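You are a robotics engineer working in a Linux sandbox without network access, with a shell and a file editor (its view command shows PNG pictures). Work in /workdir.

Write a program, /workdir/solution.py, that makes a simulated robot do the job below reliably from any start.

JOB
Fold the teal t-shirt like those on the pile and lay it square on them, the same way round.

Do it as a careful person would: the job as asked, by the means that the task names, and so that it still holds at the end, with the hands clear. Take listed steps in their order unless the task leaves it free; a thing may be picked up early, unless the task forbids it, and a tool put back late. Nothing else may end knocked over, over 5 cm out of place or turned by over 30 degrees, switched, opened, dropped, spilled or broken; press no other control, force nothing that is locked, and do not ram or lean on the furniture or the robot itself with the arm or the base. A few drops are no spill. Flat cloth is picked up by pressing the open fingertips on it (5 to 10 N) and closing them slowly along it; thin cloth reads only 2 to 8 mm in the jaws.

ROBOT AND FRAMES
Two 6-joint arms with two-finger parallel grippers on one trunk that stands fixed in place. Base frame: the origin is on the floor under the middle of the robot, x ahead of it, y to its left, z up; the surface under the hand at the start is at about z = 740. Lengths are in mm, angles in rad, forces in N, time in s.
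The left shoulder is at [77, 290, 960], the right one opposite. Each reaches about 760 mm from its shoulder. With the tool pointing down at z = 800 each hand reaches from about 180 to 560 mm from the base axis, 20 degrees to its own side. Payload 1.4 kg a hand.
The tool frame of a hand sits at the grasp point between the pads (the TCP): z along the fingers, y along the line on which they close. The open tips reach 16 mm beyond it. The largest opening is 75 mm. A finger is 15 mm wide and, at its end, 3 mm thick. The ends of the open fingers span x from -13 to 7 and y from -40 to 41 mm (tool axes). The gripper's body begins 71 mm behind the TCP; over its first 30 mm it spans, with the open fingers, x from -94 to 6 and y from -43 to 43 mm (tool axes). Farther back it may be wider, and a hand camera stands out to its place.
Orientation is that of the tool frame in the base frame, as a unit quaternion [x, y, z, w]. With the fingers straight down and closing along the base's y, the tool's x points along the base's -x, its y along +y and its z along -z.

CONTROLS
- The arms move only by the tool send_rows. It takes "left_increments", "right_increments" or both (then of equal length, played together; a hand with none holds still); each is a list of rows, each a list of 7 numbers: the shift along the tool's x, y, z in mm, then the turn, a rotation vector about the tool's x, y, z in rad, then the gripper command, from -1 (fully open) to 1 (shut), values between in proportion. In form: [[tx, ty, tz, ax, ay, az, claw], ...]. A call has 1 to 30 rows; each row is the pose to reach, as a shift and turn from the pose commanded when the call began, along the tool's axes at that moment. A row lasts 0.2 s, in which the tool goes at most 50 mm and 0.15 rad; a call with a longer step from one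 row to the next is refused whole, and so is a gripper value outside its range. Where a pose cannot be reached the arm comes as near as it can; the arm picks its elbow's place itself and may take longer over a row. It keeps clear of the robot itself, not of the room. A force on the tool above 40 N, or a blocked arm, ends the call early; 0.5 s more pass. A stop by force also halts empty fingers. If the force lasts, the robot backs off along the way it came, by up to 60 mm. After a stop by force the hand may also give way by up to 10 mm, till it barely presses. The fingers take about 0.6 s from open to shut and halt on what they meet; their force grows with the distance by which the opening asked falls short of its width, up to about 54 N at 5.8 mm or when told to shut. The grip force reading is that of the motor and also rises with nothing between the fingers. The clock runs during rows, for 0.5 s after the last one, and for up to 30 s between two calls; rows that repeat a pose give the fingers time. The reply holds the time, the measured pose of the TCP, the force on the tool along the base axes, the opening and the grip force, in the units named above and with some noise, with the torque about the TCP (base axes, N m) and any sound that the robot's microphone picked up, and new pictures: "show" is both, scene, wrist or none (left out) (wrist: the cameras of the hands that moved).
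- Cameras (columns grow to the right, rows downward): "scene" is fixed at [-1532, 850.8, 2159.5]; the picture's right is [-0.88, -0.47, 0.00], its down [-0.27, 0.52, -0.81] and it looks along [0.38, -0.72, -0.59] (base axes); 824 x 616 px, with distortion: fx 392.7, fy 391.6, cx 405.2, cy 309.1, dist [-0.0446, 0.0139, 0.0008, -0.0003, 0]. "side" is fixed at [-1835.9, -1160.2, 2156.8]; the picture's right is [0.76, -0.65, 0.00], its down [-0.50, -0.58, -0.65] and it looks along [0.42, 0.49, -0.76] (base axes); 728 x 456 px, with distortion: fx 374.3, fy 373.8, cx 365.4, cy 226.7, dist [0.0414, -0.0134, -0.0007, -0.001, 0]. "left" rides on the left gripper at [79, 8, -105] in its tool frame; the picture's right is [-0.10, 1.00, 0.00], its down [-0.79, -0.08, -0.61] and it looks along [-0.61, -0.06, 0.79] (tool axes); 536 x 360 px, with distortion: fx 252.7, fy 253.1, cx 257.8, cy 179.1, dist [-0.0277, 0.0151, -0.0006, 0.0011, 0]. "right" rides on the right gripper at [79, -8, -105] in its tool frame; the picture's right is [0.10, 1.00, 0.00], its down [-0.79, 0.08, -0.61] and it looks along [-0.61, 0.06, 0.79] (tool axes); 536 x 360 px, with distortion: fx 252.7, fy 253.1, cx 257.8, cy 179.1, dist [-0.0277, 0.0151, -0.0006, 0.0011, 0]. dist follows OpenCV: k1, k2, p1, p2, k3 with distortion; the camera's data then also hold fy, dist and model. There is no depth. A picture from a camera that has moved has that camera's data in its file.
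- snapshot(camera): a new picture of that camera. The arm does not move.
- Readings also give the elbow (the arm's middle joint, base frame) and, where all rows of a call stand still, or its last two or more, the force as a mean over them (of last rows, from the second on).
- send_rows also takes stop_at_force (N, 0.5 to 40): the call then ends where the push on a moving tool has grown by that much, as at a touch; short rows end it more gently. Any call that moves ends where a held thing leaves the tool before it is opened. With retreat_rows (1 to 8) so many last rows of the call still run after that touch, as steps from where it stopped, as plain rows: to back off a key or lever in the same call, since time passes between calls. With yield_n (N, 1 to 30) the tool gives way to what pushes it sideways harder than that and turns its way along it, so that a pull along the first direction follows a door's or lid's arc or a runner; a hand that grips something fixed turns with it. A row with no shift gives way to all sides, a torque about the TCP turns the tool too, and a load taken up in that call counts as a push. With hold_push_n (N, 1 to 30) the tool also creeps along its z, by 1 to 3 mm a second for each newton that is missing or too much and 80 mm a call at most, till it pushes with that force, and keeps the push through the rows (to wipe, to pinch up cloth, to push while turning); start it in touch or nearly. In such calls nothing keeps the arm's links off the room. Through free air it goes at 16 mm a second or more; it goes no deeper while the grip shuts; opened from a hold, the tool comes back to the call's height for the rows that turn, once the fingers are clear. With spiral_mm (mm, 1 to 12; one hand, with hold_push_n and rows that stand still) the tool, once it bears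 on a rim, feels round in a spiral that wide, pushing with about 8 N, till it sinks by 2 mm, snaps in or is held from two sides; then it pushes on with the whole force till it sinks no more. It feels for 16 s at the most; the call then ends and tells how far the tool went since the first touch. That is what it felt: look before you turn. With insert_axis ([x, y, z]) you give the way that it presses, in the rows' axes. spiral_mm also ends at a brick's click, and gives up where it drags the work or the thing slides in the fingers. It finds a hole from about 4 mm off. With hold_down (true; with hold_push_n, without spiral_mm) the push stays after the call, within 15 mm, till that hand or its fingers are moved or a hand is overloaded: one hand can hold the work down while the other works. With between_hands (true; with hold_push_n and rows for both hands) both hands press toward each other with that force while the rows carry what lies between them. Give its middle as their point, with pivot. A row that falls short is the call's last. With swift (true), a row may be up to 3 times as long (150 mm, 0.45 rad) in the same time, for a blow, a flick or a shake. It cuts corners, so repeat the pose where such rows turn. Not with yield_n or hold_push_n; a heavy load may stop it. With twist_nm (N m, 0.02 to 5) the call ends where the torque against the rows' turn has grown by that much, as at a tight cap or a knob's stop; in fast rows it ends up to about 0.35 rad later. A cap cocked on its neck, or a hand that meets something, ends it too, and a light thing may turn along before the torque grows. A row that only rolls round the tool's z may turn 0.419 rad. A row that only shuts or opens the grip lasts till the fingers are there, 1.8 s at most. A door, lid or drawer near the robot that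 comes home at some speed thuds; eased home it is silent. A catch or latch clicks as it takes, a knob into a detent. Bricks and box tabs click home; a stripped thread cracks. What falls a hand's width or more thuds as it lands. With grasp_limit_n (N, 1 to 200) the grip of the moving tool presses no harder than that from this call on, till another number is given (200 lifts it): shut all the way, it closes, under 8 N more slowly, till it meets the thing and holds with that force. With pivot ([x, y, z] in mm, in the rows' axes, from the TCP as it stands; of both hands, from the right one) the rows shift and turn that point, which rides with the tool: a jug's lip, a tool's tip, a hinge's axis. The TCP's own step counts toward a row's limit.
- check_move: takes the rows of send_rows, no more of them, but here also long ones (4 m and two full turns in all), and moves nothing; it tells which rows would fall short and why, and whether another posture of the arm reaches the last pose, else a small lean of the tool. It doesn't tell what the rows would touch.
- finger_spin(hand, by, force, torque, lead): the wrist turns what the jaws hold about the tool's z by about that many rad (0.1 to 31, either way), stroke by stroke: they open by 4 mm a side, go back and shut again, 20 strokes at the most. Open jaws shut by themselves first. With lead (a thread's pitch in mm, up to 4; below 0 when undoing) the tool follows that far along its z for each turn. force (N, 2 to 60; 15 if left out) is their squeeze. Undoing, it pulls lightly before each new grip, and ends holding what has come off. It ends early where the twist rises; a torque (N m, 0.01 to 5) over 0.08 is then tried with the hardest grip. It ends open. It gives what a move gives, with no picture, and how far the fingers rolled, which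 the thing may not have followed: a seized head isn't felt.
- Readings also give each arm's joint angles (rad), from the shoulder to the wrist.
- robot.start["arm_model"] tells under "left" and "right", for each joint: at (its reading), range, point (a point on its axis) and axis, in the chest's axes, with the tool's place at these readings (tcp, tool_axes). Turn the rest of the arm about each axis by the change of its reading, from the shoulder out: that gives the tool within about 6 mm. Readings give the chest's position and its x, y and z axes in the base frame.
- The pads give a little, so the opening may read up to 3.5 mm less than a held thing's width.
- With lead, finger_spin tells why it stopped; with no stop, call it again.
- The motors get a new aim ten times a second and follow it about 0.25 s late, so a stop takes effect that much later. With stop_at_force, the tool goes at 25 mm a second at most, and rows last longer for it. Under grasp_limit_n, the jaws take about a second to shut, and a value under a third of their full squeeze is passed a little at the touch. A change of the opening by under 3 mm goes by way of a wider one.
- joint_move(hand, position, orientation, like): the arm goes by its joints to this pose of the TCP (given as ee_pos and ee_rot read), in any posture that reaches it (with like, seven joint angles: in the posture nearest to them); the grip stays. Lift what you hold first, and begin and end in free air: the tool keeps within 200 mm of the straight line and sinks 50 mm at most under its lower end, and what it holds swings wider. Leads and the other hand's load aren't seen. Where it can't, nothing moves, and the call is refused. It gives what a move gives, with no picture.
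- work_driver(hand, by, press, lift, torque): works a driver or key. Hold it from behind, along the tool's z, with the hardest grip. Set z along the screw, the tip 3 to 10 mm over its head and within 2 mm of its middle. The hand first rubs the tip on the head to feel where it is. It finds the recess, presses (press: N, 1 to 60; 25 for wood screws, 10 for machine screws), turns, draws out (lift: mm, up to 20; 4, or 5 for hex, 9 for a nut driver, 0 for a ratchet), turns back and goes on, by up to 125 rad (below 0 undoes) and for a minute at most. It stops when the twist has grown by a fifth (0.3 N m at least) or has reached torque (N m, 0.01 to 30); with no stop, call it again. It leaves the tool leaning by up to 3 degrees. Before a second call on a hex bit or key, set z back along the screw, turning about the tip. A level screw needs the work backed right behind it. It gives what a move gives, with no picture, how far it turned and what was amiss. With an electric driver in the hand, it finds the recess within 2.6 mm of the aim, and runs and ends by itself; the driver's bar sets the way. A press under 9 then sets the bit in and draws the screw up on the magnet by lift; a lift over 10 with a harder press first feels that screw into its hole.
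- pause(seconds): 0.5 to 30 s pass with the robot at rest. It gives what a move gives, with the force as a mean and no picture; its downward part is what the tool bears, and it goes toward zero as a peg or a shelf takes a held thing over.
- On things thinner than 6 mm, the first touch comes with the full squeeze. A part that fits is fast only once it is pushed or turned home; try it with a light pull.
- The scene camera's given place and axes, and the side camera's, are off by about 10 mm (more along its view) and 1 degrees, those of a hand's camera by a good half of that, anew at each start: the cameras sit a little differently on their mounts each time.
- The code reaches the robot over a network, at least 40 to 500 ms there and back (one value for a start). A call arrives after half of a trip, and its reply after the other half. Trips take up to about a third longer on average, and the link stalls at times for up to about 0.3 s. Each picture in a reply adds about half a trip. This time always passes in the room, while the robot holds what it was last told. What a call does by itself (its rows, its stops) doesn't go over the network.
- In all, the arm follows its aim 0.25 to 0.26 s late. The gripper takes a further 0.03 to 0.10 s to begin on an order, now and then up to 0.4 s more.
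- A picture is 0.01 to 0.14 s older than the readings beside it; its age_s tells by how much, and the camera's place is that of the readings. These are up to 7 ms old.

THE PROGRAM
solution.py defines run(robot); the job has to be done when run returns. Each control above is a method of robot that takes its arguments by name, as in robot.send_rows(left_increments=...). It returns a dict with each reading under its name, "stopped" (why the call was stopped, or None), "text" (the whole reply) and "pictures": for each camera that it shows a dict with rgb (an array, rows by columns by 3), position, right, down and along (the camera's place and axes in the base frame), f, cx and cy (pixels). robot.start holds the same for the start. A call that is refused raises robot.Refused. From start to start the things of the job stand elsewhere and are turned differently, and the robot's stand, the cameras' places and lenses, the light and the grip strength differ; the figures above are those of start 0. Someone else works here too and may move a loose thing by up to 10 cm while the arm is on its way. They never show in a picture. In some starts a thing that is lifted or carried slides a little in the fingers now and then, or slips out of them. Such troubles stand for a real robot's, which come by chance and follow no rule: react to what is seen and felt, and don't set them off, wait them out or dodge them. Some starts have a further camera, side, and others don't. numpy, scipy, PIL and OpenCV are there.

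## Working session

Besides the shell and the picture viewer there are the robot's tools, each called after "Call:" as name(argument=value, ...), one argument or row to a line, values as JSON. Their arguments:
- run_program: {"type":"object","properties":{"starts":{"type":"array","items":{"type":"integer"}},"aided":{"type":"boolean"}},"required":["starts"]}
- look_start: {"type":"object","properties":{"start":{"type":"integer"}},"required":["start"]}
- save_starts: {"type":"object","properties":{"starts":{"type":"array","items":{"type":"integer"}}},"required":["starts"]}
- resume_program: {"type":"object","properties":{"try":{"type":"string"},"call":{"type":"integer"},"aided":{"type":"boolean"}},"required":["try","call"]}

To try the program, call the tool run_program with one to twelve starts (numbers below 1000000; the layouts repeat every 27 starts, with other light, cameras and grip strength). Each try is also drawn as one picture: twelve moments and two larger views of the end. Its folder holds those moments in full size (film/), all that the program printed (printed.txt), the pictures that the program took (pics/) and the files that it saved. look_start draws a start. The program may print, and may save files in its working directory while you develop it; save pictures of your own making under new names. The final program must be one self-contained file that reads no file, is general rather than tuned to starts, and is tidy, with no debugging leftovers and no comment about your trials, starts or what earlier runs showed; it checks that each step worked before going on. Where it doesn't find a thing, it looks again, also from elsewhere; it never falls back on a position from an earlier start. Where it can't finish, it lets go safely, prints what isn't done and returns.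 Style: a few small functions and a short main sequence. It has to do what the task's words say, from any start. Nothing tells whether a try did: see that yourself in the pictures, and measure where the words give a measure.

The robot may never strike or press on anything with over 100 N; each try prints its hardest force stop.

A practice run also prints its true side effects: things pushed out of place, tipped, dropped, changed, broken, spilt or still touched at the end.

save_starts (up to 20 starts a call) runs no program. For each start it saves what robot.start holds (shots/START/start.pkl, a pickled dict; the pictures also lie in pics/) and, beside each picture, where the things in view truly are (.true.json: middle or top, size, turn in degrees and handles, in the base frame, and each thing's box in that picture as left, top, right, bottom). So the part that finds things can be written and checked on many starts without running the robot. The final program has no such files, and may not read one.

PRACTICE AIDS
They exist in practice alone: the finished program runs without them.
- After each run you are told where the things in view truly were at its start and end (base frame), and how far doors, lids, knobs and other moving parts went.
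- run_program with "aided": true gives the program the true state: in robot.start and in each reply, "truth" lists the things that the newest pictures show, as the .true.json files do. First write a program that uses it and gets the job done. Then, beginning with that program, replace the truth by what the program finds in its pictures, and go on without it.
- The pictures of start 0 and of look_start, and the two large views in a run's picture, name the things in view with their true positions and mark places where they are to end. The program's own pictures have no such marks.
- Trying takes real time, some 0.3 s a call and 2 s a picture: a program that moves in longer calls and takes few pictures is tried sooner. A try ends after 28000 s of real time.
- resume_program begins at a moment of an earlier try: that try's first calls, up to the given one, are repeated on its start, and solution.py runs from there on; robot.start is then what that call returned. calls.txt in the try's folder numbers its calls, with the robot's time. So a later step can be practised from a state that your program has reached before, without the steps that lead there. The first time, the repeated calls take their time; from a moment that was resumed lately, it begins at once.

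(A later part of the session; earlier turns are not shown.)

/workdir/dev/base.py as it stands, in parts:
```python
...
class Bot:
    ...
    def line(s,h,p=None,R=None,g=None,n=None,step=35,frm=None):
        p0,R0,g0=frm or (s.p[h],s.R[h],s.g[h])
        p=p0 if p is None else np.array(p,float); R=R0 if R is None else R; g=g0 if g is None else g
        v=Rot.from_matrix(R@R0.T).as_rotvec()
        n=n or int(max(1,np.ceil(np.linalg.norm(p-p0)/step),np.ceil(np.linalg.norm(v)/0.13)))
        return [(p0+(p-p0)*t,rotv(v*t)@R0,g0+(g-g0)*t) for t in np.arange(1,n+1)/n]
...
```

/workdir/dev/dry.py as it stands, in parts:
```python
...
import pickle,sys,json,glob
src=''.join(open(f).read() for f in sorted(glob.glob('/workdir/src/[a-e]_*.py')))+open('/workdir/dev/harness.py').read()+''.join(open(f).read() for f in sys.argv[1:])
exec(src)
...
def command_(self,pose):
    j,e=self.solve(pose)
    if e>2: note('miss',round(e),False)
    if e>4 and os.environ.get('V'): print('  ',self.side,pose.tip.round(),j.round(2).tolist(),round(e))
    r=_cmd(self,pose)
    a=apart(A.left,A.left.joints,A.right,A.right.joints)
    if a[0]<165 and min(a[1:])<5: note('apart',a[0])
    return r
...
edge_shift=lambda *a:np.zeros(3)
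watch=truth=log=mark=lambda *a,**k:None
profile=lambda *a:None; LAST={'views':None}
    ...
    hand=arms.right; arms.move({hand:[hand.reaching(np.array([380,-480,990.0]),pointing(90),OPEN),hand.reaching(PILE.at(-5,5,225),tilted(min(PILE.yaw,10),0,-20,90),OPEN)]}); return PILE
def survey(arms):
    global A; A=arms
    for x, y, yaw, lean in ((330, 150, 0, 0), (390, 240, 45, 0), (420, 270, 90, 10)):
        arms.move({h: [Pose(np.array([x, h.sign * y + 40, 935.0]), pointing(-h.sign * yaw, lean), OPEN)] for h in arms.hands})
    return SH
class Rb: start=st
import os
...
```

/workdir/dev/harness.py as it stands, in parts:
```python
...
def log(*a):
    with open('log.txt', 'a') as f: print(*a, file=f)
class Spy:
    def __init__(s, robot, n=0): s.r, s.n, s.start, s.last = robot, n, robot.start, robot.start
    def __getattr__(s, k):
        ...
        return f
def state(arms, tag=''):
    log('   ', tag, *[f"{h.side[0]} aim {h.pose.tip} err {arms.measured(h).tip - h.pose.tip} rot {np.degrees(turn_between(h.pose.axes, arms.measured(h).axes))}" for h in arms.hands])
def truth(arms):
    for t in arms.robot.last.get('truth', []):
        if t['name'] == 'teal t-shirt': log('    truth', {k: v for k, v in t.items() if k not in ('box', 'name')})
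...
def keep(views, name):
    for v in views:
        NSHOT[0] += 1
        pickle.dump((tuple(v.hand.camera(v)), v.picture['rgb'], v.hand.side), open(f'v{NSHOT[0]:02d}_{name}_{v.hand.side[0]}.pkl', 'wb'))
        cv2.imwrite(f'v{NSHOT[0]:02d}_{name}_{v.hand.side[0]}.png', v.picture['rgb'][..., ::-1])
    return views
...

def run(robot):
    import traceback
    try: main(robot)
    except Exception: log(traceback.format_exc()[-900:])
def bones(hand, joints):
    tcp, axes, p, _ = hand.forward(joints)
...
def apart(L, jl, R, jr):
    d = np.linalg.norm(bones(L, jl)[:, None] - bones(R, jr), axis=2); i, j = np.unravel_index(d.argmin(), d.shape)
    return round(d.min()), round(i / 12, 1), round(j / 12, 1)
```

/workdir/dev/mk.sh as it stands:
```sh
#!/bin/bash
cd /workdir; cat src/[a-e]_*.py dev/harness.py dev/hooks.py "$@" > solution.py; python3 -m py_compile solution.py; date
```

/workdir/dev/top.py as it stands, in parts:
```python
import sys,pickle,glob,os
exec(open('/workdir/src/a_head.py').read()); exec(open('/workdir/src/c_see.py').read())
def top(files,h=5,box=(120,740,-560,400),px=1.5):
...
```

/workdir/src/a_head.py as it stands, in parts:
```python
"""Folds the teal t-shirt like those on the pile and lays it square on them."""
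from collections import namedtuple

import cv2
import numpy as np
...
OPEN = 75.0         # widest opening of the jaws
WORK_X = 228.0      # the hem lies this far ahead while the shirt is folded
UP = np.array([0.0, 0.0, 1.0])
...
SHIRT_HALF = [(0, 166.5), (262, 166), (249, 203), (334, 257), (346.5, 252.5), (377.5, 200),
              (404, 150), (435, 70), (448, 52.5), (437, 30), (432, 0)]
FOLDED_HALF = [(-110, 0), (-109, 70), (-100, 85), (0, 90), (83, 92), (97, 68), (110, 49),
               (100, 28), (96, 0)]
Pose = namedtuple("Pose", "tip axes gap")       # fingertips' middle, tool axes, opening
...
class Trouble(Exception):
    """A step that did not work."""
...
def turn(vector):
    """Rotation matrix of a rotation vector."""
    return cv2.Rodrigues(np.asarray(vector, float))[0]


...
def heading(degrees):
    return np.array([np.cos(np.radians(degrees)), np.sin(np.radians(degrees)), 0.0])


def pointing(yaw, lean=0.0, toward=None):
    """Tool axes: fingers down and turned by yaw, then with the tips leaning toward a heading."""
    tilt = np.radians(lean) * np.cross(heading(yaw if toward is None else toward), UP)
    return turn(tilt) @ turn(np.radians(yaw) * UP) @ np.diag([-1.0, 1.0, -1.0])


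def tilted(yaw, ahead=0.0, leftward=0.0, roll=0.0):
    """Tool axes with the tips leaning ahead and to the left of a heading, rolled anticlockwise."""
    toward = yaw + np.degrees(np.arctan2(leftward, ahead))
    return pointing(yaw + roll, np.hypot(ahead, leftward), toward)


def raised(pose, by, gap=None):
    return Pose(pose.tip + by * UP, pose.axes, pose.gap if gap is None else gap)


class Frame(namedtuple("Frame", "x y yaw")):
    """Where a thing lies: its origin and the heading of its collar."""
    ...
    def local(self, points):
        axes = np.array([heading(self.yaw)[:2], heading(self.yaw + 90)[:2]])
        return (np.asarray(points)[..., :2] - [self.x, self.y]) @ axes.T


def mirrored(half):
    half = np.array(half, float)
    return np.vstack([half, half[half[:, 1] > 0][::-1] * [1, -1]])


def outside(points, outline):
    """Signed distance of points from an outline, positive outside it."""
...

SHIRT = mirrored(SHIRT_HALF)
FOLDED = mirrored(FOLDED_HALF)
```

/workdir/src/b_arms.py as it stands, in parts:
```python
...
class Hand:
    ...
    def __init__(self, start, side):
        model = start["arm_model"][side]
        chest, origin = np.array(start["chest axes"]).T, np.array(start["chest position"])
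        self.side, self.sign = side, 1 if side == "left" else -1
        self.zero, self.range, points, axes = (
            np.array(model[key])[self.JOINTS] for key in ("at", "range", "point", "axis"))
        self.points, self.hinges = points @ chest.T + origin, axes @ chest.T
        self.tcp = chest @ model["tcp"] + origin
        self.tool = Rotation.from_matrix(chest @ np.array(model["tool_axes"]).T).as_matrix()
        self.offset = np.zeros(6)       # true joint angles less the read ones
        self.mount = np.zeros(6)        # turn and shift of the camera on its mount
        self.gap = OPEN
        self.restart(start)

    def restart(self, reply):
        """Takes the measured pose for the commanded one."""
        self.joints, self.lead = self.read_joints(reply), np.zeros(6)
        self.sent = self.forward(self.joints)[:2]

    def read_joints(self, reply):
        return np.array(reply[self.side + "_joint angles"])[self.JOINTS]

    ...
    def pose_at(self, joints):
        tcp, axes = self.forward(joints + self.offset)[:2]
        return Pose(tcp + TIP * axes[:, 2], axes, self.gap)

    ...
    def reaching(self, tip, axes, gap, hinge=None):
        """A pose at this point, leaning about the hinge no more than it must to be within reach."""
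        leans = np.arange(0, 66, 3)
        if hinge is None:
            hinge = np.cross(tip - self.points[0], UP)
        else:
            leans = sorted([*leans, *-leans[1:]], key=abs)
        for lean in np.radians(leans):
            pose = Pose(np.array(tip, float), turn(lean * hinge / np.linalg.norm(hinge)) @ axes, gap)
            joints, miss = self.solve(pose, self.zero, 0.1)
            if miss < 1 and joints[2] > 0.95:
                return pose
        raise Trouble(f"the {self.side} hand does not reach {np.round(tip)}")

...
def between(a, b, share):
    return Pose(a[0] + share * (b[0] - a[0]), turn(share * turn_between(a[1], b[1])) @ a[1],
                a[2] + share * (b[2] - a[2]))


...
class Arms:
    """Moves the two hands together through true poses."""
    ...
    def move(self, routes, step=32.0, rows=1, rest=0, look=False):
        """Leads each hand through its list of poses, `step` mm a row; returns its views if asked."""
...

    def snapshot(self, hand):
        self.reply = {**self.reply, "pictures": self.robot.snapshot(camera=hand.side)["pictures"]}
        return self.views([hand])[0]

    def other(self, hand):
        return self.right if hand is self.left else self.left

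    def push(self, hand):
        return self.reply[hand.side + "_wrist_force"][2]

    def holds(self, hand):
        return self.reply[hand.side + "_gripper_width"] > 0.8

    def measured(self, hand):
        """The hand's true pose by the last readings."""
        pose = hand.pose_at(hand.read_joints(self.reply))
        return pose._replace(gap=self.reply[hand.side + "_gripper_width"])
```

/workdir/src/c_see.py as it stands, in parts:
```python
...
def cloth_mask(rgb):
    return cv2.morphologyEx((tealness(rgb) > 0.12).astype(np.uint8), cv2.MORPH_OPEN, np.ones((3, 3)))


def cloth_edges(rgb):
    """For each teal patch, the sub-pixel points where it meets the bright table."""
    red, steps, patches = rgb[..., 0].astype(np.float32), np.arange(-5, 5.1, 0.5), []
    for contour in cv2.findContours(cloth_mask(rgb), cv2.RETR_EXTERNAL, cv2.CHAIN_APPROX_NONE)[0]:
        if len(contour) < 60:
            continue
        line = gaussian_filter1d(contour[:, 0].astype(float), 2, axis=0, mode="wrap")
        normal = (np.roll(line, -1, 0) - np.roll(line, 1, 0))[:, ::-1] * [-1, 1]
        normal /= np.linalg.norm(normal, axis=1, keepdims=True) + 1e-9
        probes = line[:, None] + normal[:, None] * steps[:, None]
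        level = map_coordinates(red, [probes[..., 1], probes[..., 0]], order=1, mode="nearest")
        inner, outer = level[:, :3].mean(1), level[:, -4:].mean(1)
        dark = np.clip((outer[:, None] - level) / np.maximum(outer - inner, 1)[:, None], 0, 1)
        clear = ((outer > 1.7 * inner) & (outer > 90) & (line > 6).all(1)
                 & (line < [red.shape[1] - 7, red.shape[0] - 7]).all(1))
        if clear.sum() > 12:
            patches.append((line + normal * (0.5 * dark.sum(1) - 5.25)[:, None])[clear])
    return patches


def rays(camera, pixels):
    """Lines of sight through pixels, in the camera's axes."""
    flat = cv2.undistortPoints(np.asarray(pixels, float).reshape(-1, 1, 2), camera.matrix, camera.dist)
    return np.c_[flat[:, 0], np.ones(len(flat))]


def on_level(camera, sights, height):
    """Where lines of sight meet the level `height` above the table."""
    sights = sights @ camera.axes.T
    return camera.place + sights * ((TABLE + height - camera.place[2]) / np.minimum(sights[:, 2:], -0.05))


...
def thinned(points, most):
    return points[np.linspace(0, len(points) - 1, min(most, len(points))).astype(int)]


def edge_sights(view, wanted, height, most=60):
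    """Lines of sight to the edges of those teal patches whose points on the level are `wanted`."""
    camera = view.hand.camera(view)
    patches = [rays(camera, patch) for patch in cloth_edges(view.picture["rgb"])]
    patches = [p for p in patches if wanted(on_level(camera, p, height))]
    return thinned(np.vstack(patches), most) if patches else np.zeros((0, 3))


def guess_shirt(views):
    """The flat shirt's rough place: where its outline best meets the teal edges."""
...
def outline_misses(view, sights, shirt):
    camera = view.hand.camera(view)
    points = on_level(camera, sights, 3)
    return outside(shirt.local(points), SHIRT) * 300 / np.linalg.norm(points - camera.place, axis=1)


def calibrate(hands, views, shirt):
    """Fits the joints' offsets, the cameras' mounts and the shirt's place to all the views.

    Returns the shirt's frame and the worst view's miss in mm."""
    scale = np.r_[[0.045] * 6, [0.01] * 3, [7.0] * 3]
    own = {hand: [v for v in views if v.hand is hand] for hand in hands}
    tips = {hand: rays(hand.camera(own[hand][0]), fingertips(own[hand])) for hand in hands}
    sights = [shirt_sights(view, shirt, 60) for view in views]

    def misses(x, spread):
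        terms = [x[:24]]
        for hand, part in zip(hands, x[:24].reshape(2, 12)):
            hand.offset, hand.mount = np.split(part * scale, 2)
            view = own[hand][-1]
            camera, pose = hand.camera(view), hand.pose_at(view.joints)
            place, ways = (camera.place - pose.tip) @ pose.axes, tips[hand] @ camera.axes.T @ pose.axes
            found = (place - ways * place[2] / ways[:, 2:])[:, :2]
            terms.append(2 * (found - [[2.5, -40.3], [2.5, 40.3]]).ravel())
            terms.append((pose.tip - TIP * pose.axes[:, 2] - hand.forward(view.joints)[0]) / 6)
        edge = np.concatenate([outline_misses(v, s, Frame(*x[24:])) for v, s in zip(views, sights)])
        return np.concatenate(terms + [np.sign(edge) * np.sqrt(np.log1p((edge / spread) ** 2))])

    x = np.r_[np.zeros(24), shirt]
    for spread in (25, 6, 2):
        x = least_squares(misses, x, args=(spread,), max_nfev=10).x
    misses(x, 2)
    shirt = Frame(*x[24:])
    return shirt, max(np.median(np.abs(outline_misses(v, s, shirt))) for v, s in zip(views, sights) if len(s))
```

```bash
cd /workdir; python3 - <<'E'
s=open('src/a_head.py').read()
s=s.replace("from collections import namedtuple\n","from collections import namedtuple\nfrom contextlib import suppress\n")
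s=s.replace("WORK_X = 228.0 ","PILE_TOP = 62.0     # height of the pile above the table\nWORK_X = 228.0 ")
s=s.replace('''def mirrored(half):
    half = np.array(half, float)
    return np.vstack([half, half[half[:, 1] > 0][::-1] * [1, -1]])
''','''def joined(left, right):
    """A whole outline from its two halves."""
    right = np.array(right, float)
    return np.vstack([left, right[right[:, 1] > 0][::-1] * [1, -1]])


class Shirt(namedtuple("Shirt", "frame spread width start", defaults=((1, -1), 186.0, 0.0))):
    """The shirt on the table: its frame, the sides that are still spread out (1 left, -1 right),
    its width between the side folds, and how far along its near end lies."""

    def outline(self):
        folded = [(self.start, self.width / 2), (422, self.width / 2)] + SHIRT_HALF[-4:]
        return joined(*(SHIRT_HALF if side in self.spread else folded for side in (1, -1)))

    def beyond(self, points):
        return outside(self.frame.local(points), self.outline())
''')
s=s.replace('''SHIRT = mirrored(SHIRT_HALF)
FOLDED = mirrored(FOLDED_HALF)''','''SHIRT = joined(SHIRT_HALF, SHIRT_HALF)
FOLDED = joined(FOLDED_HALF, FOLDED_HALF)''')
open('src/a_head.py','w').write(s)

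s=open('src/b_arms.py').read()
s=s.replace('''        self.gap = OPEN
        self.restart(start)''','''        self.gap = OPEN
        self.taken_at = None            # where it last pinched the cloth
        self.restart(start)''')
a=s.index("    def snapshot(self, hand):"); b=s.index("    def other(self, hand):")
s=s[:a]+'''    def settle(self):
        """Ties the robot's own aim to the pose that was last given; in free air only."""
        for hand in self.hands:
            with suppress(self.robot.Refused):
                self.reply = self.robot.joint_move(
                    hand=hand.side, position=hand.sent[0].tolist(),
                    orientation=Rotation.from_matrix(hand.sent[1]).as_quat().tolist())

'''+s[b:]
s=s.replace('''return self.reply[hand.side + "_gripper_width"] > 0.8''','''return hand.gap == 0 and self.reply[hand.side + "_gripper_width"] > 0.8''')
s=s[:s.index("    def measured(self, hand):")].rstrip()+"\n"
open('src/b_arms.py','w').write(s)

s=open('src/c_see.py').read()
s=s.replace('''        clear = ((outer > 1.7 * inner) & (outer > 90) & (line > 6).all(1)''','''        lit = np.where(line[:, 1] < 0.37 * len(red), 45, 90)    # lower down, dim may be a finger
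        clear = ((outer > 1.7 * inner) & (outer > lit) & (line > 6).all(1)''')
s=s.replace('''    shirt = Frame(*x[24:])
    return shirt, max(np.median(np.abs(outline_misses(v, s, shirt))) for v, s in zip(views, sights) if len(s))''','''    shirt = Frame(*x[24:])
    return shirt, max(np.median(np.abs(outline_misses(v, s, shirt))) if len(s) > 20 else np.inf
                      for v, s in zip(views, sights))''')
open('src/c_see.py','w').write(s)
s=open('dev/harness.py').read()
s=s.replace("def state(arms","def measured(arms, hand): return hand.pose_at(hand.read_joints(arms.reply))\nArms.measured = measured\ndef state(arms")
s=s.replace("s.r, s.n, s.start, s.last = robot, n, robot.start, robot.start","s.r, s.n, s.start, s.last, s.Refused = robot, n, robot.start, robot.start, getattr(robot, 'Refused', KeyError)")
s=s.replace('''def run(robot):
    import traceback
    try: main(robot)
    except Exception: log(traceback.format_exc()[-900:])
''','''_run = globals().get('run')
def print(*a, **k):
    import builtins
    builtins.print(*a, **k)
    if 'file' not in k: log('!', *a)
def main(robot): _run(Spy(robot))
def run(robot):
    import traceback
    try: main(robot)
    except Exception: log(traceback.format_exc()[-1500:])
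''')
open('dev/harness.py','w').write(s)
E
cat > src/d_find.py <<'E'


def survey(arms):
    """Looks at the flat shirt from several sides and calibrates the arms on it."""
    middle, others = 40.0, [220.0, -140.0, 40.0]
    while others:
        views = []
        for x, y, yaw, lean in ((330, 150, 0, 0), (390, 240, 45, 0), (420, 270, 90, 10)):
            views += arms.move({h: [h.reaching([x, middle + h.sign * y, 935], pointing(-h.sign * yaw, lean), OPEN)]
                                for h in arms.hands}, rest=2, look=True)
        middle, frame = others.pop(0), guess_shirt(views)
        if frame is not None:
            frame, miss = calibrate(arms.hands, views, frame)
            if miss < 2.5:
                return Shirt(frame)
            middle = np.clip(frame.at(220, 0)[1], -140, 220)
    raise Trouble("no flat teal shirt is to be seen")


def edge_points(view, height, wanted=len, most=150):
    """The edges of the wanted teal patches, put on the level `height` above the table."""
    return on_level(view.hand.camera(view), edge_sights(view, wanted, height, most), height)


def fitted(misses, guess, spreads=(20, 3)):
    """Robust least squares from coarse to fine; returns the values and their misses."""
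    for spread in spreads:
        fit = least_squares(misses, guess, loss="cauchy", f_scale=spread, max_nfev=25)
        guess = fit.x
    return fit.x, np.abs(fit.fun)


def overview(arms, shirt):
    """The shirt's edge points from two views, from each those on the side that faces the camera."""
    frame, middle, kept = shirt.frame, 220 + shirt.start / 3, []
    poses = {h: [h.reaching(frame.at(middle - h.sign * 40, h.sign * 175, 190),
                            pointing(frame.yaw - h.sign * 90), OPEN)] for h in arms.hands}
    for view in arms.move(poses, rest=2, look=True):
        points = edge_points(view, 3 if view.hand.sign in shirt.spread else 6,
                             lambda p: np.percentile(shirt.beyond(p), 30) < 45, 300)
        kept.append(points[view.hand.sign * frame.local(points)[:, 1] > -15])
    return thinned(np.vstack(kept), 300)


def locate(arms, shirt):
    """Finds the shirt anew, and checks that it is folded as far as it is thought to be."""
    def placed(x):
        return Shirt(Frame(*x[:3]), shirt.spread, *x[3:])

    known = np.array([*shirt.frame, shirt.width, shirt.start])
    guess = known
    for _ in range(3):
        points = overview(arms, placed(guess))
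        if len(points) < 80:
            guess = known + [60, 0, 0, 0, 0]
            continue
        x, miss = fitted(lambda x: np.r_[placed(x).beyond(points), (x - known)[3:] / 4], guess, (50, 15, 3))
        found, moved, guess = placed(x), np.linalg.norm((x - guess)[:2]), x
        if np.median(miss) < 4.5 and moved < 40:
            loose = ~np.isin(np.sign(found.frame.local(points)[:, 1]), shirt.spread) & (found.beyond(points) > 35)
            if loose.sum() > 12 or np.abs(x - known)[3:].max() > 45:
                raise Trouble("a fold is not where it should be")
            return found
        if np.linalg.norm((x - known)[:2]) > 160:
            guess = known
    raise Trouble("the shirt does not lie as expected")


def edge_shift(view, shirt, spot, height):
    """By how much the cloth's edges round a spot lie off where they are thought to be."""
    points = edge_points(view, height, most=1000)
    points = thinned(points[np.linalg.norm(points - spot, axis=1) < 75], 120)
    if len(points) >= 30:
        shift, miss = fitted(lambda x: np.r_[shirt.beyond(points[:, :2] - x), 0.5 * x], [0.0, 0.0])
        if np.median(miss) < 5 and np.linalg.norm(shift) < 30:
            return np.r_[shift, 0]
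    raise Trouble("the cloth's edge is not under the hand")


def fit_pile(points, guesses):
    """The pile's frame that brings the most points onto its outline, and their number."""
    fits = [fitted(lambda x: outside(Frame(*x).local(points), FOLDED), guess) for guess in guesses]
    (x, y, yaw), miss = min(fits, key=lambda fit: np.log1p((fit[1] / 3) ** 2).sum())
    return Frame(x, y, (yaw + 180) % 360 - 180), (miss < 5).sum()


def over_pile(hand, pile, roll, height):
    """A pose from which the hand's camera sees the whole pile from above."""
    side, yaw = np.sign(roll), np.clip(pile.yaw * np.sign(roll), -40, 8) * np.sign(roll)
    return hand.reaching(pile.at(-5, side * 22, height), tilted(yaw, 0, -side * 20, roll), OPEN, heading(yaw - 90))


def find_pile(arms, shirt):
    """The hand on the pile's side, and the pile's frame."""
    def seen(hand, pose):
        view = arms.move({hand: [pose]}, rest=2, look=True)[0]
        points = edge_points(view, 48, lambda p: np.median(shirt.beyond(p)) > 90 and np.ptp(p, axis=0).max() < 400)
        if len(points) < 60:
            return None
        middle = (points.min(0) + points.max(0)) / 2
        pile, count = fit_pile(points, [(*middle[:2], yaw) for yaw in range(0, 360, 45)])
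        return pile if count > 0.6 * len(points) else None

    for hand, x, y in [(h, x, y) for x, y in ((380, 480), (330, 600), (450, 380)) for h in arms.hands[::-1]]:
        roll = -hand.sign * 90
        pile = seen(hand, hand.reaching([x, hand.sign * y, 990], pointing(roll), OPEN))
        pile = pile and seen(hand, over_pile(hand, pile, roll, 250))
        if pile:
            return hand, pile
    raise Trouble("the pile is not to be seen")
E
cat > src/e_fold.py <<'E'


# ---------------------------------------------------------------- gripping

def press(arms, poses, force=7.0):
    """Lowers the fingertips till they bear on the table; returns how deep each hand is aimed."""
    depth = {hand: 2.0 for hand in poses}
    for _ in range(6):
        arms.move({h: [raised(poses[h], -depth[h])] for h in poses}, step=14, rest=1)
        lacking = {h: force - arms.push(h) for h in poses if force - arms.push(h) > 2}
        if not lacking:
            return depth
        for hand in lacking:
            depth[hand] += min(lacking[hand] + 1, 7)
    raise Trouble("the fingers did not find the table")


def check_grips(arms, hands):
    if not all(arms.holds(hand) for hand in hands):
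        raise Trouble("the cloth is not in the fingers")


def take_edge(arms, shirt, grips, span=45.0, bite=36.0, height=3.0):
    """Pinches the cloth across its edge: one finger comes down beside it, the other on it.

    `grips` gives each hand's pose at the edge and the way into the cloth. Returns by how much
    each hand found the edge shifted."""
    shift = {hand: 0.0 for hand in grips}

    def at(hand, gap, inside):
        pose, inward = grips[hand]
        slope = abs(pose.axes[2, 1])
        way = inward * np.sqrt(1 - slope ** 2) + slope * UP
        return Pose(pose.tip + shift[hand] + inside * inward + gap / 2 * way, pose.axes, gap)

    views = arms.move({h: [raised(at(h, span, -9), 40 + height)] for h in grips}, rest=2, look=True)
    shift.update({v.hand: edge_shift(v, shirt, grips[v.hand][0].tip, height) for v in views})
    arms.move({h: [raised(at(h, span, -9), 20)] for h in grips})
    depth = press(arms, {h: at(h, span, -9) for h in grips})
    for hand in grips:
        hand.taken_at = at(hand, 0, bite - 8)
    arms.move({h: [raised(at(h, 0, bite), -depth[h])] for h in grips}, rows=6, rest=1)
    check_grips(arms, grips)
    return shift


def swing(arms, routes, step):
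    """Carries a flap over. If a hand loses it past the top, the other still lays it down."""
    try:
        arms.move(routes, step)
    except Trouble:
        arms.move({hand: route[-2:] for hand, route in routes.items()}, step)


def brush_off(hand, way):
    """The poses that let a flap go and stroke its end flat in the direction `way`."""
    return [Pose(hand.pose.tip + ahead * way + up * UP, hand.pose.axes, 24)
            for ahead, up in ((8, 9), (36, 9), (38, 50))]


def let_go(arms):
    """Lays back whatever is held, opens the hands and takes them up and apart."""
    held = [hand for hand in arms.hands if arms.holds(hand) and hand.taken_at is not None]
    with suppress(Trouble):
        if held:
            arms.move({h: [between(h.pose, raised(h.taken_at, 60), 0.5), raised(h.taken_at, 10)] for h in held}, 20)
    for lift, rows in ((8, 3), (70, 1)):
        with suppress(Trouble):
            arms.move({h: [raised(h.pose, lift * (h.pose.tip[2] < 900), max(h.gap, 24))] for h in arms.hands}, rows=rows)
    for hand in sorted(arms.hands, key=lambda h: -h.pose.tip[0]):
        with suppress(Trouble):
            arms.move({hand: [Pose(np.array([350, hand.sign * 190, 920.0]), pointing(0), OPEN)]})
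    arms.settle()


# ---------------------------------------------------------------- the steps

def draw_out(arms, shirt):
    """Slides the shirt away from the trunk by its shoulders, if its hem is too near to fold."""
    frame = shirt.frame
    if frame.x > WORK_X - 12:
        return shirt
    way = np.array([WORK_X - frame.x, 0, 0])
    ends = {h: h.reaching(frame.at(385, h.sign * 120) + way, pointing(0), 20) for h in arms.hands}
    spots = {h: pose._replace(tip=pose.tip - way) for h, pose in ends.items()}
    arms.move({h: [raised(spots[h], 70), raised(spots[h], 22)] for h in spots})
    depth = press(arms, spots)
    arms.move({h: [raised(ends[h], -depth[h])] for h in ends}, step=12, rest=1)
    arms.move({h: [raised(ends[h], 15), raised(ends[h], 60)] for h in ends})
    shirt = locate(arms, shirt._replace(frame=frame._replace(x=WORK_X)))
    if shirt.frame.x < WORK_X - 20:
        raise Trouble("the shirt did not slide")
    return shirt


def fold_side(arms, shirt):
    """Folds a side in with its sleeve: the hand of that side takes the cuff, the other reaches
    across for the hem's corner. The first fold also draws the shirt squarely before the robot."""
    frame = shirt.frame
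    side = min(shirt.spread, key=lambda s: frame.at(0, s * 166) @ [-0.5, s, 0])
    near, far = arms.hands[::side]
    goal = Frame(WORK_X, 25 * side, 0) if len(shirt.spread) == 2 else frame
    along = {near: 330, far: 28 + max(0, 208 - frame.at(28, side * 150)[0])}
    edge, crease, shift = {near: 254.5, far: 166}, {near: 95, far: 91}, {near: 0.0, far: 0.0}

    def at(hand, frame, across, height, lean, roll=0.0):
        tip = frame.at(along[hand], side * across, height) + shift[hand]
        back = np.interp(tip[0], [205, 255], [-16, -9]) if hand is far else 0
        return hand.reaching(tip, tilted(frame.yaw, back, side * lean, side * roll), 0)

    def swung(hand, frame, angle):
        out, up, _ = (edge[hand] - 30 - crease[hand]) * heading(angle)
        share = angle / 180
        lean, roll = (36, 0) if hand is far else (-14 * share, 10 - 35 * share)
        return at(hand, frame, crease[hand] + out, 8 + 0.8 * up + 10 * share, lean, roll)

    hem, cuff = at(far, frame, edge[far], 0, -6), at(near, frame, edge[near], 0, -6, 10)
    arms.move({near: [Pose(np.array([430, side * 400, 920.0]), pointing(0), 45)],
               far: [Pose(np.array([310, hem.tip[1] - side * 70, 820.0]), hem.axes, 45)]})
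    shift.update(take_edge(arms, shirt, {far: (hem, heading(frame.yaw - side * 90))}))
    arms.move({far: [raised(far.pose, 18), at(far, frame, edge[far] - 38, 14, 36)]})
    arms.move({near: [raised(cuff, 130, 45)]})
    shift.update(take_edge(arms, shirt, {near: (cuff, heading(frame.yaw - side * 80))}))
    partway = Frame(*(0.7 * np.array(frame) + 0.3 * np.array(goal)))
    arms.move({h: [swung(h, frame, 12), swung(h, partway, 26), swung(h, goal, 26), swung(h, goal, 50),
                   swung(h, goal, 70)] for h in along}, step=20)
    check_grips(arms, along)
    swing(arms, {h: [swung(h, goal, angle) for angle in (90, 110, 125, 140, 155, 170, 180)] for h in along}, 25)
    arms.move({h: [raised(h.pose, 3, 24)] for h in along}, rows=3)
    arms.move({far: [far.pose._replace(tip=far.pose.tip - 50 * far.pose.axes[:, 2]),
                     Pose(np.array([320, -side * 170, 860.0]), pointing(0), OPEN)]})
    arms.move({near: brush_off(near, heading(goal.yaw - side * 90))}, step=16)
    return locate(arms, shirt._replace(frame=goal, spread=tuple(s for s in shirt.spread if s != side)))


def fold_in_half(arms, shirt):
    """Takes the hem in both hands and lays it just short of the collar."""
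    frame, hem, landing = shirt.frame, shirt.start, 418

    def at(hand, along, height):
        return hand.reaching(frame.at(along, hand.sign * 62, height),
                             tilted(frame.yaw, 0, -hand.sign * 28, -hand.sign * 90), 0)

    def swung(hand, angle):
        back, up, _ = ((landing - hem) / 2 - 30) * heading(angle)
        return at(hand, (landing + hem) / 2 - back, 10 + 0.75 * up + 24 * angle / 180)

    grips = {h: (at(h, hem, 0), heading(frame.yaw)) for h in arms.hands}
    arms.move({h: [Pose(pose.tip + [70, h.sign * 20, 90], pose.axes, 45)] for h, (pose, _) in grips.items()})
    take_edge(arms, shirt, grips, height=6)
    arms.move({h: [swung(h, angle) for angle in (5, 20, 40, 60, 80, 100)] for h in grips}, step=28)
    check_grips(arms, grips)
    swing(arms, {h: [swung(h, angle) for angle in (120, 140, 160, 170, 180)] for h in grips}, 28)
    arms.move({h: [raised(h.pose, 3, 24)] for h in grips}, rows=3)
    arms.move({h: brush_off(h, heading(frame.yaw)) for h in grips}, step=16)
    return locate(arms, shirt._replace(start=(landing + hem) / 2 + 10))
E
cat > src/f_stack.py <<'E'


SPAN, TILT, BITE, HELD = 75, 10, 35, 37


def hang_up(arms, hand, shirt):
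    """Takes the folded shirt by the middle of its last fold and lifts it till it hangs free."""
    frame = shirt.frame

    def at(along, height, lean):
        return hand.reaching(frame.at(shirt.start + along, 0, height),
                             tilted(frame.yaw, lean, 0, -hand.sign * 90), 0, heading(frame.yaw - 90))

    other = arms.other(hand)
    arms.move({hand: [raised(at(0, 0, TILT), 150, SPAN)],
               other: [Pose(np.array([400, other.sign * 260, 920.0]), pointing(hand.sign * 45), OPEN)]})
    take_edge(arms, shirt, {hand: (at(0, 0, TILT), heading(frame.yaw))}, SPAN, BITE, 12)
    arms.move({hand: [at(BITE + 5, 25, TILT)]}, step=20)
    check_grips(arms, [hand])
    arms.move({hand: [at(55, 100, TILT), at(70, 170, TILT / 2), at(50, 245, 0)]})
    hand.taken_at = None


def on_pile(hand, pile, along, height, lean=0.0, gap=0.0):
    """A pose over the pile's middle line; near the trunk the hand leans away from it."""
    tip = pile.at(along, 0, PILE_TOP + height)
    tip[0] = max(tip[0], 188)
    lean = min(lean, np.interp(tip[0], [180, 200, 220, 290], [-20, -5, 7, 30]))
    return hand.reaching(tip, tilted(pile.yaw, lean, 0, hand.sign * 90), gap, heading(pile.yaw - 90))


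def carry_over(arms, hand, yaw, pile):
    """Turns the hanging shirt half round on its way to behind the pile; returns where the pile is now."""
    start, end, route = hand.pose.tip, on_pile(hand, pile, 185, 212).tip, []
    for share in (0.25, 0.5, 0.75):
        tip = start + (end - start) * [share, share, min(1, 3 * share)] - [50 * np.sin(np.pi * share), 0, 0]
        route.append(hand.reaching(tip, pointing(yaw + share * (pile.yaw - yaw) + hand.sign * (180 * share - 90)), 0))
    for along in (185, 90, 240):
        view = arms.move({hand: route + [on_pile(hand, pile, along, 212)]}, look=True)[0]
        check_grips(arms, [hand])
        points, route = edge_points(view, 48, most=400), []
        points = points[pile.local(points)[:, 0] < along - 30]
        if (np.abs(outside(pile.local(points), FOLDED)) < 8).sum() > max(25, 0.4 * len(points)):
            return pile
        if len(points) > 40:
            moved, count = fit_pile(points, [np.add(pile, [x, y, 0]) for x in (-50, 50) for y in (-50, 50)])
            if count > 0.6 * len(points) and abs(moved.yaw - pile.yaw) < 30:
                return moved
    return pile


def lay_down(arms, hand, pile):
    """Lets the shirt down behind the pile and draws it over the far edge, so that it comes to lie flat."""
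    end = HELD - 110
    arms.move({hand: [on_pile(hand, pile, 185, 212), on_pile(hand, pile, 185, 155), on_pile(hand, pile, 120, 145),
                      on_pile(hand, pile, 60, 125, 10)]}, step=24)
    with suppress(Trouble):
        arms.move({hand: [on_pile(hand, pile, 5, 95, 20), on_pile(hand, pile, end + 42, 60, 30),
                          on_pile(hand, pile, end + 14, 28, 30), on_pile(hand, pile, end, 15, 30)]}, step=18)
    arms.move({hand: [raised(hand.pose, 2, 30)]}, rows=3)
    with suppress(Trouble):
        arms.move({hand: [on_pile(hand, pile, end - 25, 40, 30, 30), on_pile(hand, pile, end - 25, 70, 20, 30)]}, step=14)
    arms.move({hand: [on_pile(hand, pile, end + 10, 140, 0, 40)]})


def check_stack(arms, hand, pile):
    """Sees to it that nothing hangs over the pile and that the print lies uppermost in its middle."""
    view = arms.move({hand: [over_pile(hand, pile, hand.sign * 90, 300)]}, rest=2, look=True)[0]
    rim = edge_points(view, PILE_TOP + 8, lambda p: np.median(outside(pile.local(p), FOLDED)) < 60)
    rgb, camera = view.picture["rgb"], hand.camera(view)
    pale = np.argwhere((cloth_mask(rgb) == 0) & (rgb.min(2) > 1.2 * np.median(rgb[cloth_mask(rgb) > 0, 1])))
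    marks = pile.local(on_level(camera, rays(camera, pale[::2, ::-1]), PILE_TOP + 25))
    marks = marks[outside(marks, FOLDED) < -20]
    if len(rim) < 40 or np.percentile(outside(pile.local(rim), FOLDED), 90) > 35:
        raise Trouble("the shirt hangs over the pile's edge")
    if len(marks) < 60 or abs(marks[:, 1].mean()) > 30:
        raise Trouble("the print does not lie uppermost in the middle of the pile")


def stack(arms, shirt):
    """Turns the folded shirt print up and lays it on the pile."""
    hand, pile = find_pile(arms, shirt)
    hang_up(arms, hand, shirt)
    pile = carry_over(arms, hand, shirt.frame.yaw, pile)
    lay_down(arms, hand, pile)
    return hand, pile


def attempt(arms, step, shirt):
    """Does a step; where it fails, lets go, finds the shirt again and repeats it."""
    for _ in range(3):
        try:
            return step(arms, shirt)
        except Trouble as trouble:
            print(f"Trying again: {trouble}.")
            let_go(arms)
            shirt = locate(arms, shirt)
    return step(arms, shirt)


def run(robot):
    arms = Arms(robot)
    undone = "the shirt is not folded and not on the pile"
    try:
        shirt = survey(arms)
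        for step in (draw_out, fold_side, fold_side, fold_in_half):
            shirt = attempt(arms, step, shirt)
        undone = "the shirt is folded but does not lie square on the pile"
        check_stack(arms, *attempt(arms, stack, shirt))
    except (Trouble, robot.Refused) as trouble:
        let_go(arms)
        print(f"Not done: {undone} ({trouble}).")
E
cat > dev/hooks.py <<'E'
import sys
def brief(x):
    if isinstance(x, dict): return {getattr(k, 'side', k)[0]: brief(v) for k, v in x.items()}
    if isinstance(x, Frame): return str(np.array(x))
    if isinstance(x, Hand): return x.side
    if isinstance(x, tuple): return [brief(v) for v in x]
    if isinstance(x, np.ndarray): return str(x) if x.size < 7 else 'miss' + str(np.percentile(x, [50, 90, 100]))
    return round(float(x), 1) if isinstance(x, (float, np.floating)) else x
def traced(name):
    f = globals()[name]
    def g(*a, **k):
        log('>', name)
        try: r = f(*a, **k)
        except Trouble as t: log('<!', name, t); raise
        finally:
            if name in ('locate', 'survey', 'check_stack'): truth(a[0])
        log('<', name, brief(r))
        return r
    globals()[name] = g
def caller():
    f = sys._getframe(2)
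    while f.f_code.co_name in ('move', 'move_', 'overview', 'g', 'seen'): f = f.f_back
    return f.f_code.co_name
_fitted = fitted
def fitted(*a, **k):
    r = _fitted(*a, **k)
    if caller() != 'fit_pile': log('    fit', caller(), brief(r))
    return r
_views, _move = Arms.views, Arms.move
Arms.views = lambda self, hands: keep(_views(self, hands), caller())
def move_(self, routes, *a, **k):
    try: return _move(self, routes, *a, **k)
    finally:
        a = apart(self.left, self.left.joints, self.right, self.right.joints)
        log('      ', caller(), *[f"{h.side[0]} aim {h.pose.tip} err {self.measured(h).tip - h.pose.tip}" for h in routes], *(['apart', a[0], float(a[1]), float(a[2])] if a[0] < 170 else []))
Arms.move = move_
for n in ('survey', 'locate', 'find_pile', 'press', 'take_edge', 'draw_out', 'fold_side', 'fold_in_half', 'hang_up', 'carry_over', 'lay_down', 'check_stack', 'let_go'): traced(n)
E
sed -i 's/\[a-e\]_/[a-f]_/' dev/mk.sh dev/dry.py
python3 - <<'E'
s=open('/workdir/src/b_arms.py').read()
s=s.replace('''        leans = np.arange(0, 66, 3)
''','''        tip, leans = np.array(tip, float), np.arange(0, 66, 3)
''').replace("pose = Pose(np.array(tip, float), turn(lean","pose = Pose(tip, turn(lean")
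open('/workdir/src/b_arms.py','w').write(s)
s=open('/workdir/dev/dry.py').read()
a=s.index("watch=truth"); b=s.index("def survey")
s=s[:a]+'''log=lambda *a,**k:None
def print(*a,**k):
    import builtins; builtins.print(*a,**k)
def edge_points(view,height,wanted=None,most=0):
    p=np.array([PILE.at(*q) for q in FOLDED]); return np.vstack([p+t*(np.roll(p,1,0)-p) for t in np.linspace(0,1,8)])
def locate(arms,s): overview(arms,s); return s
fit_pile=lambda p,g:(PILE,999)
def check_stack(arms,hand,pile): arms.move({hand: [over_pile(hand, pile, hand.sign * 90, 300)]})
'''+s[b:]
s=s.replace("    return SH\n","    return Shirt(SH)\n").replace("[Pose(np.array([x, h.sign * y + 40, 935.0]), pointing(-h.sign * yaw, lean), OPEN)]","[h.reaching([x, h.sign * y + 40, 935.0], pointing(-h.sign * yaw, lean), OPEN)]")
s=s.replace("if e>2: note","if e>8: note").replace("a[0]<165","a[0]<160")
open('/workdir/dev/dry.py','w').write(s)
E
dev/mk.sh; (K=[0,3,12,13,16,20] python3 dev/dry.py & K=[19,21,22,23,24,26] python3 dev/dry.py; wait) | cut -c1-260
```

```text
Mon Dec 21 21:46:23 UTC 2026
19 [210.  52.  19.] [ 284. -314.  -13.]  
21 [226. -35.   7.] [ 441. -473.  -17.]  apart:hang_up:703=125 apart:take_edge:568=132 apart:take_edge:570=151 apart:press:541=156 apart:hang_up:706=152 apart:hang_up:708=133 apart:carry_over:727=153
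22 [194.  50.  -2.] [ 410. -397.   27.]  
23 [202.  84.  12.] [ 271. -313.   -3.]  
24 [260. 190.  -8.] [ 442. -328.   24.]  
26 [261. 222. -15.] [ 372. -325.   -1.]  
0 [199.  70.  -6.] [ 400. -393.   18.]  
3 [250.  86.   6.] [ 459. -346.  -14.]  
12 [215.   1.  19.] [ 407. -407.    5.]  
13 [188.  24.   9.] [ 355. -415.  -32.]  
16 [256. 118.   1.] [ 383. -320.  -12.]  
20 [254. 145. -16.] [ 443. -431.   22.]  
```

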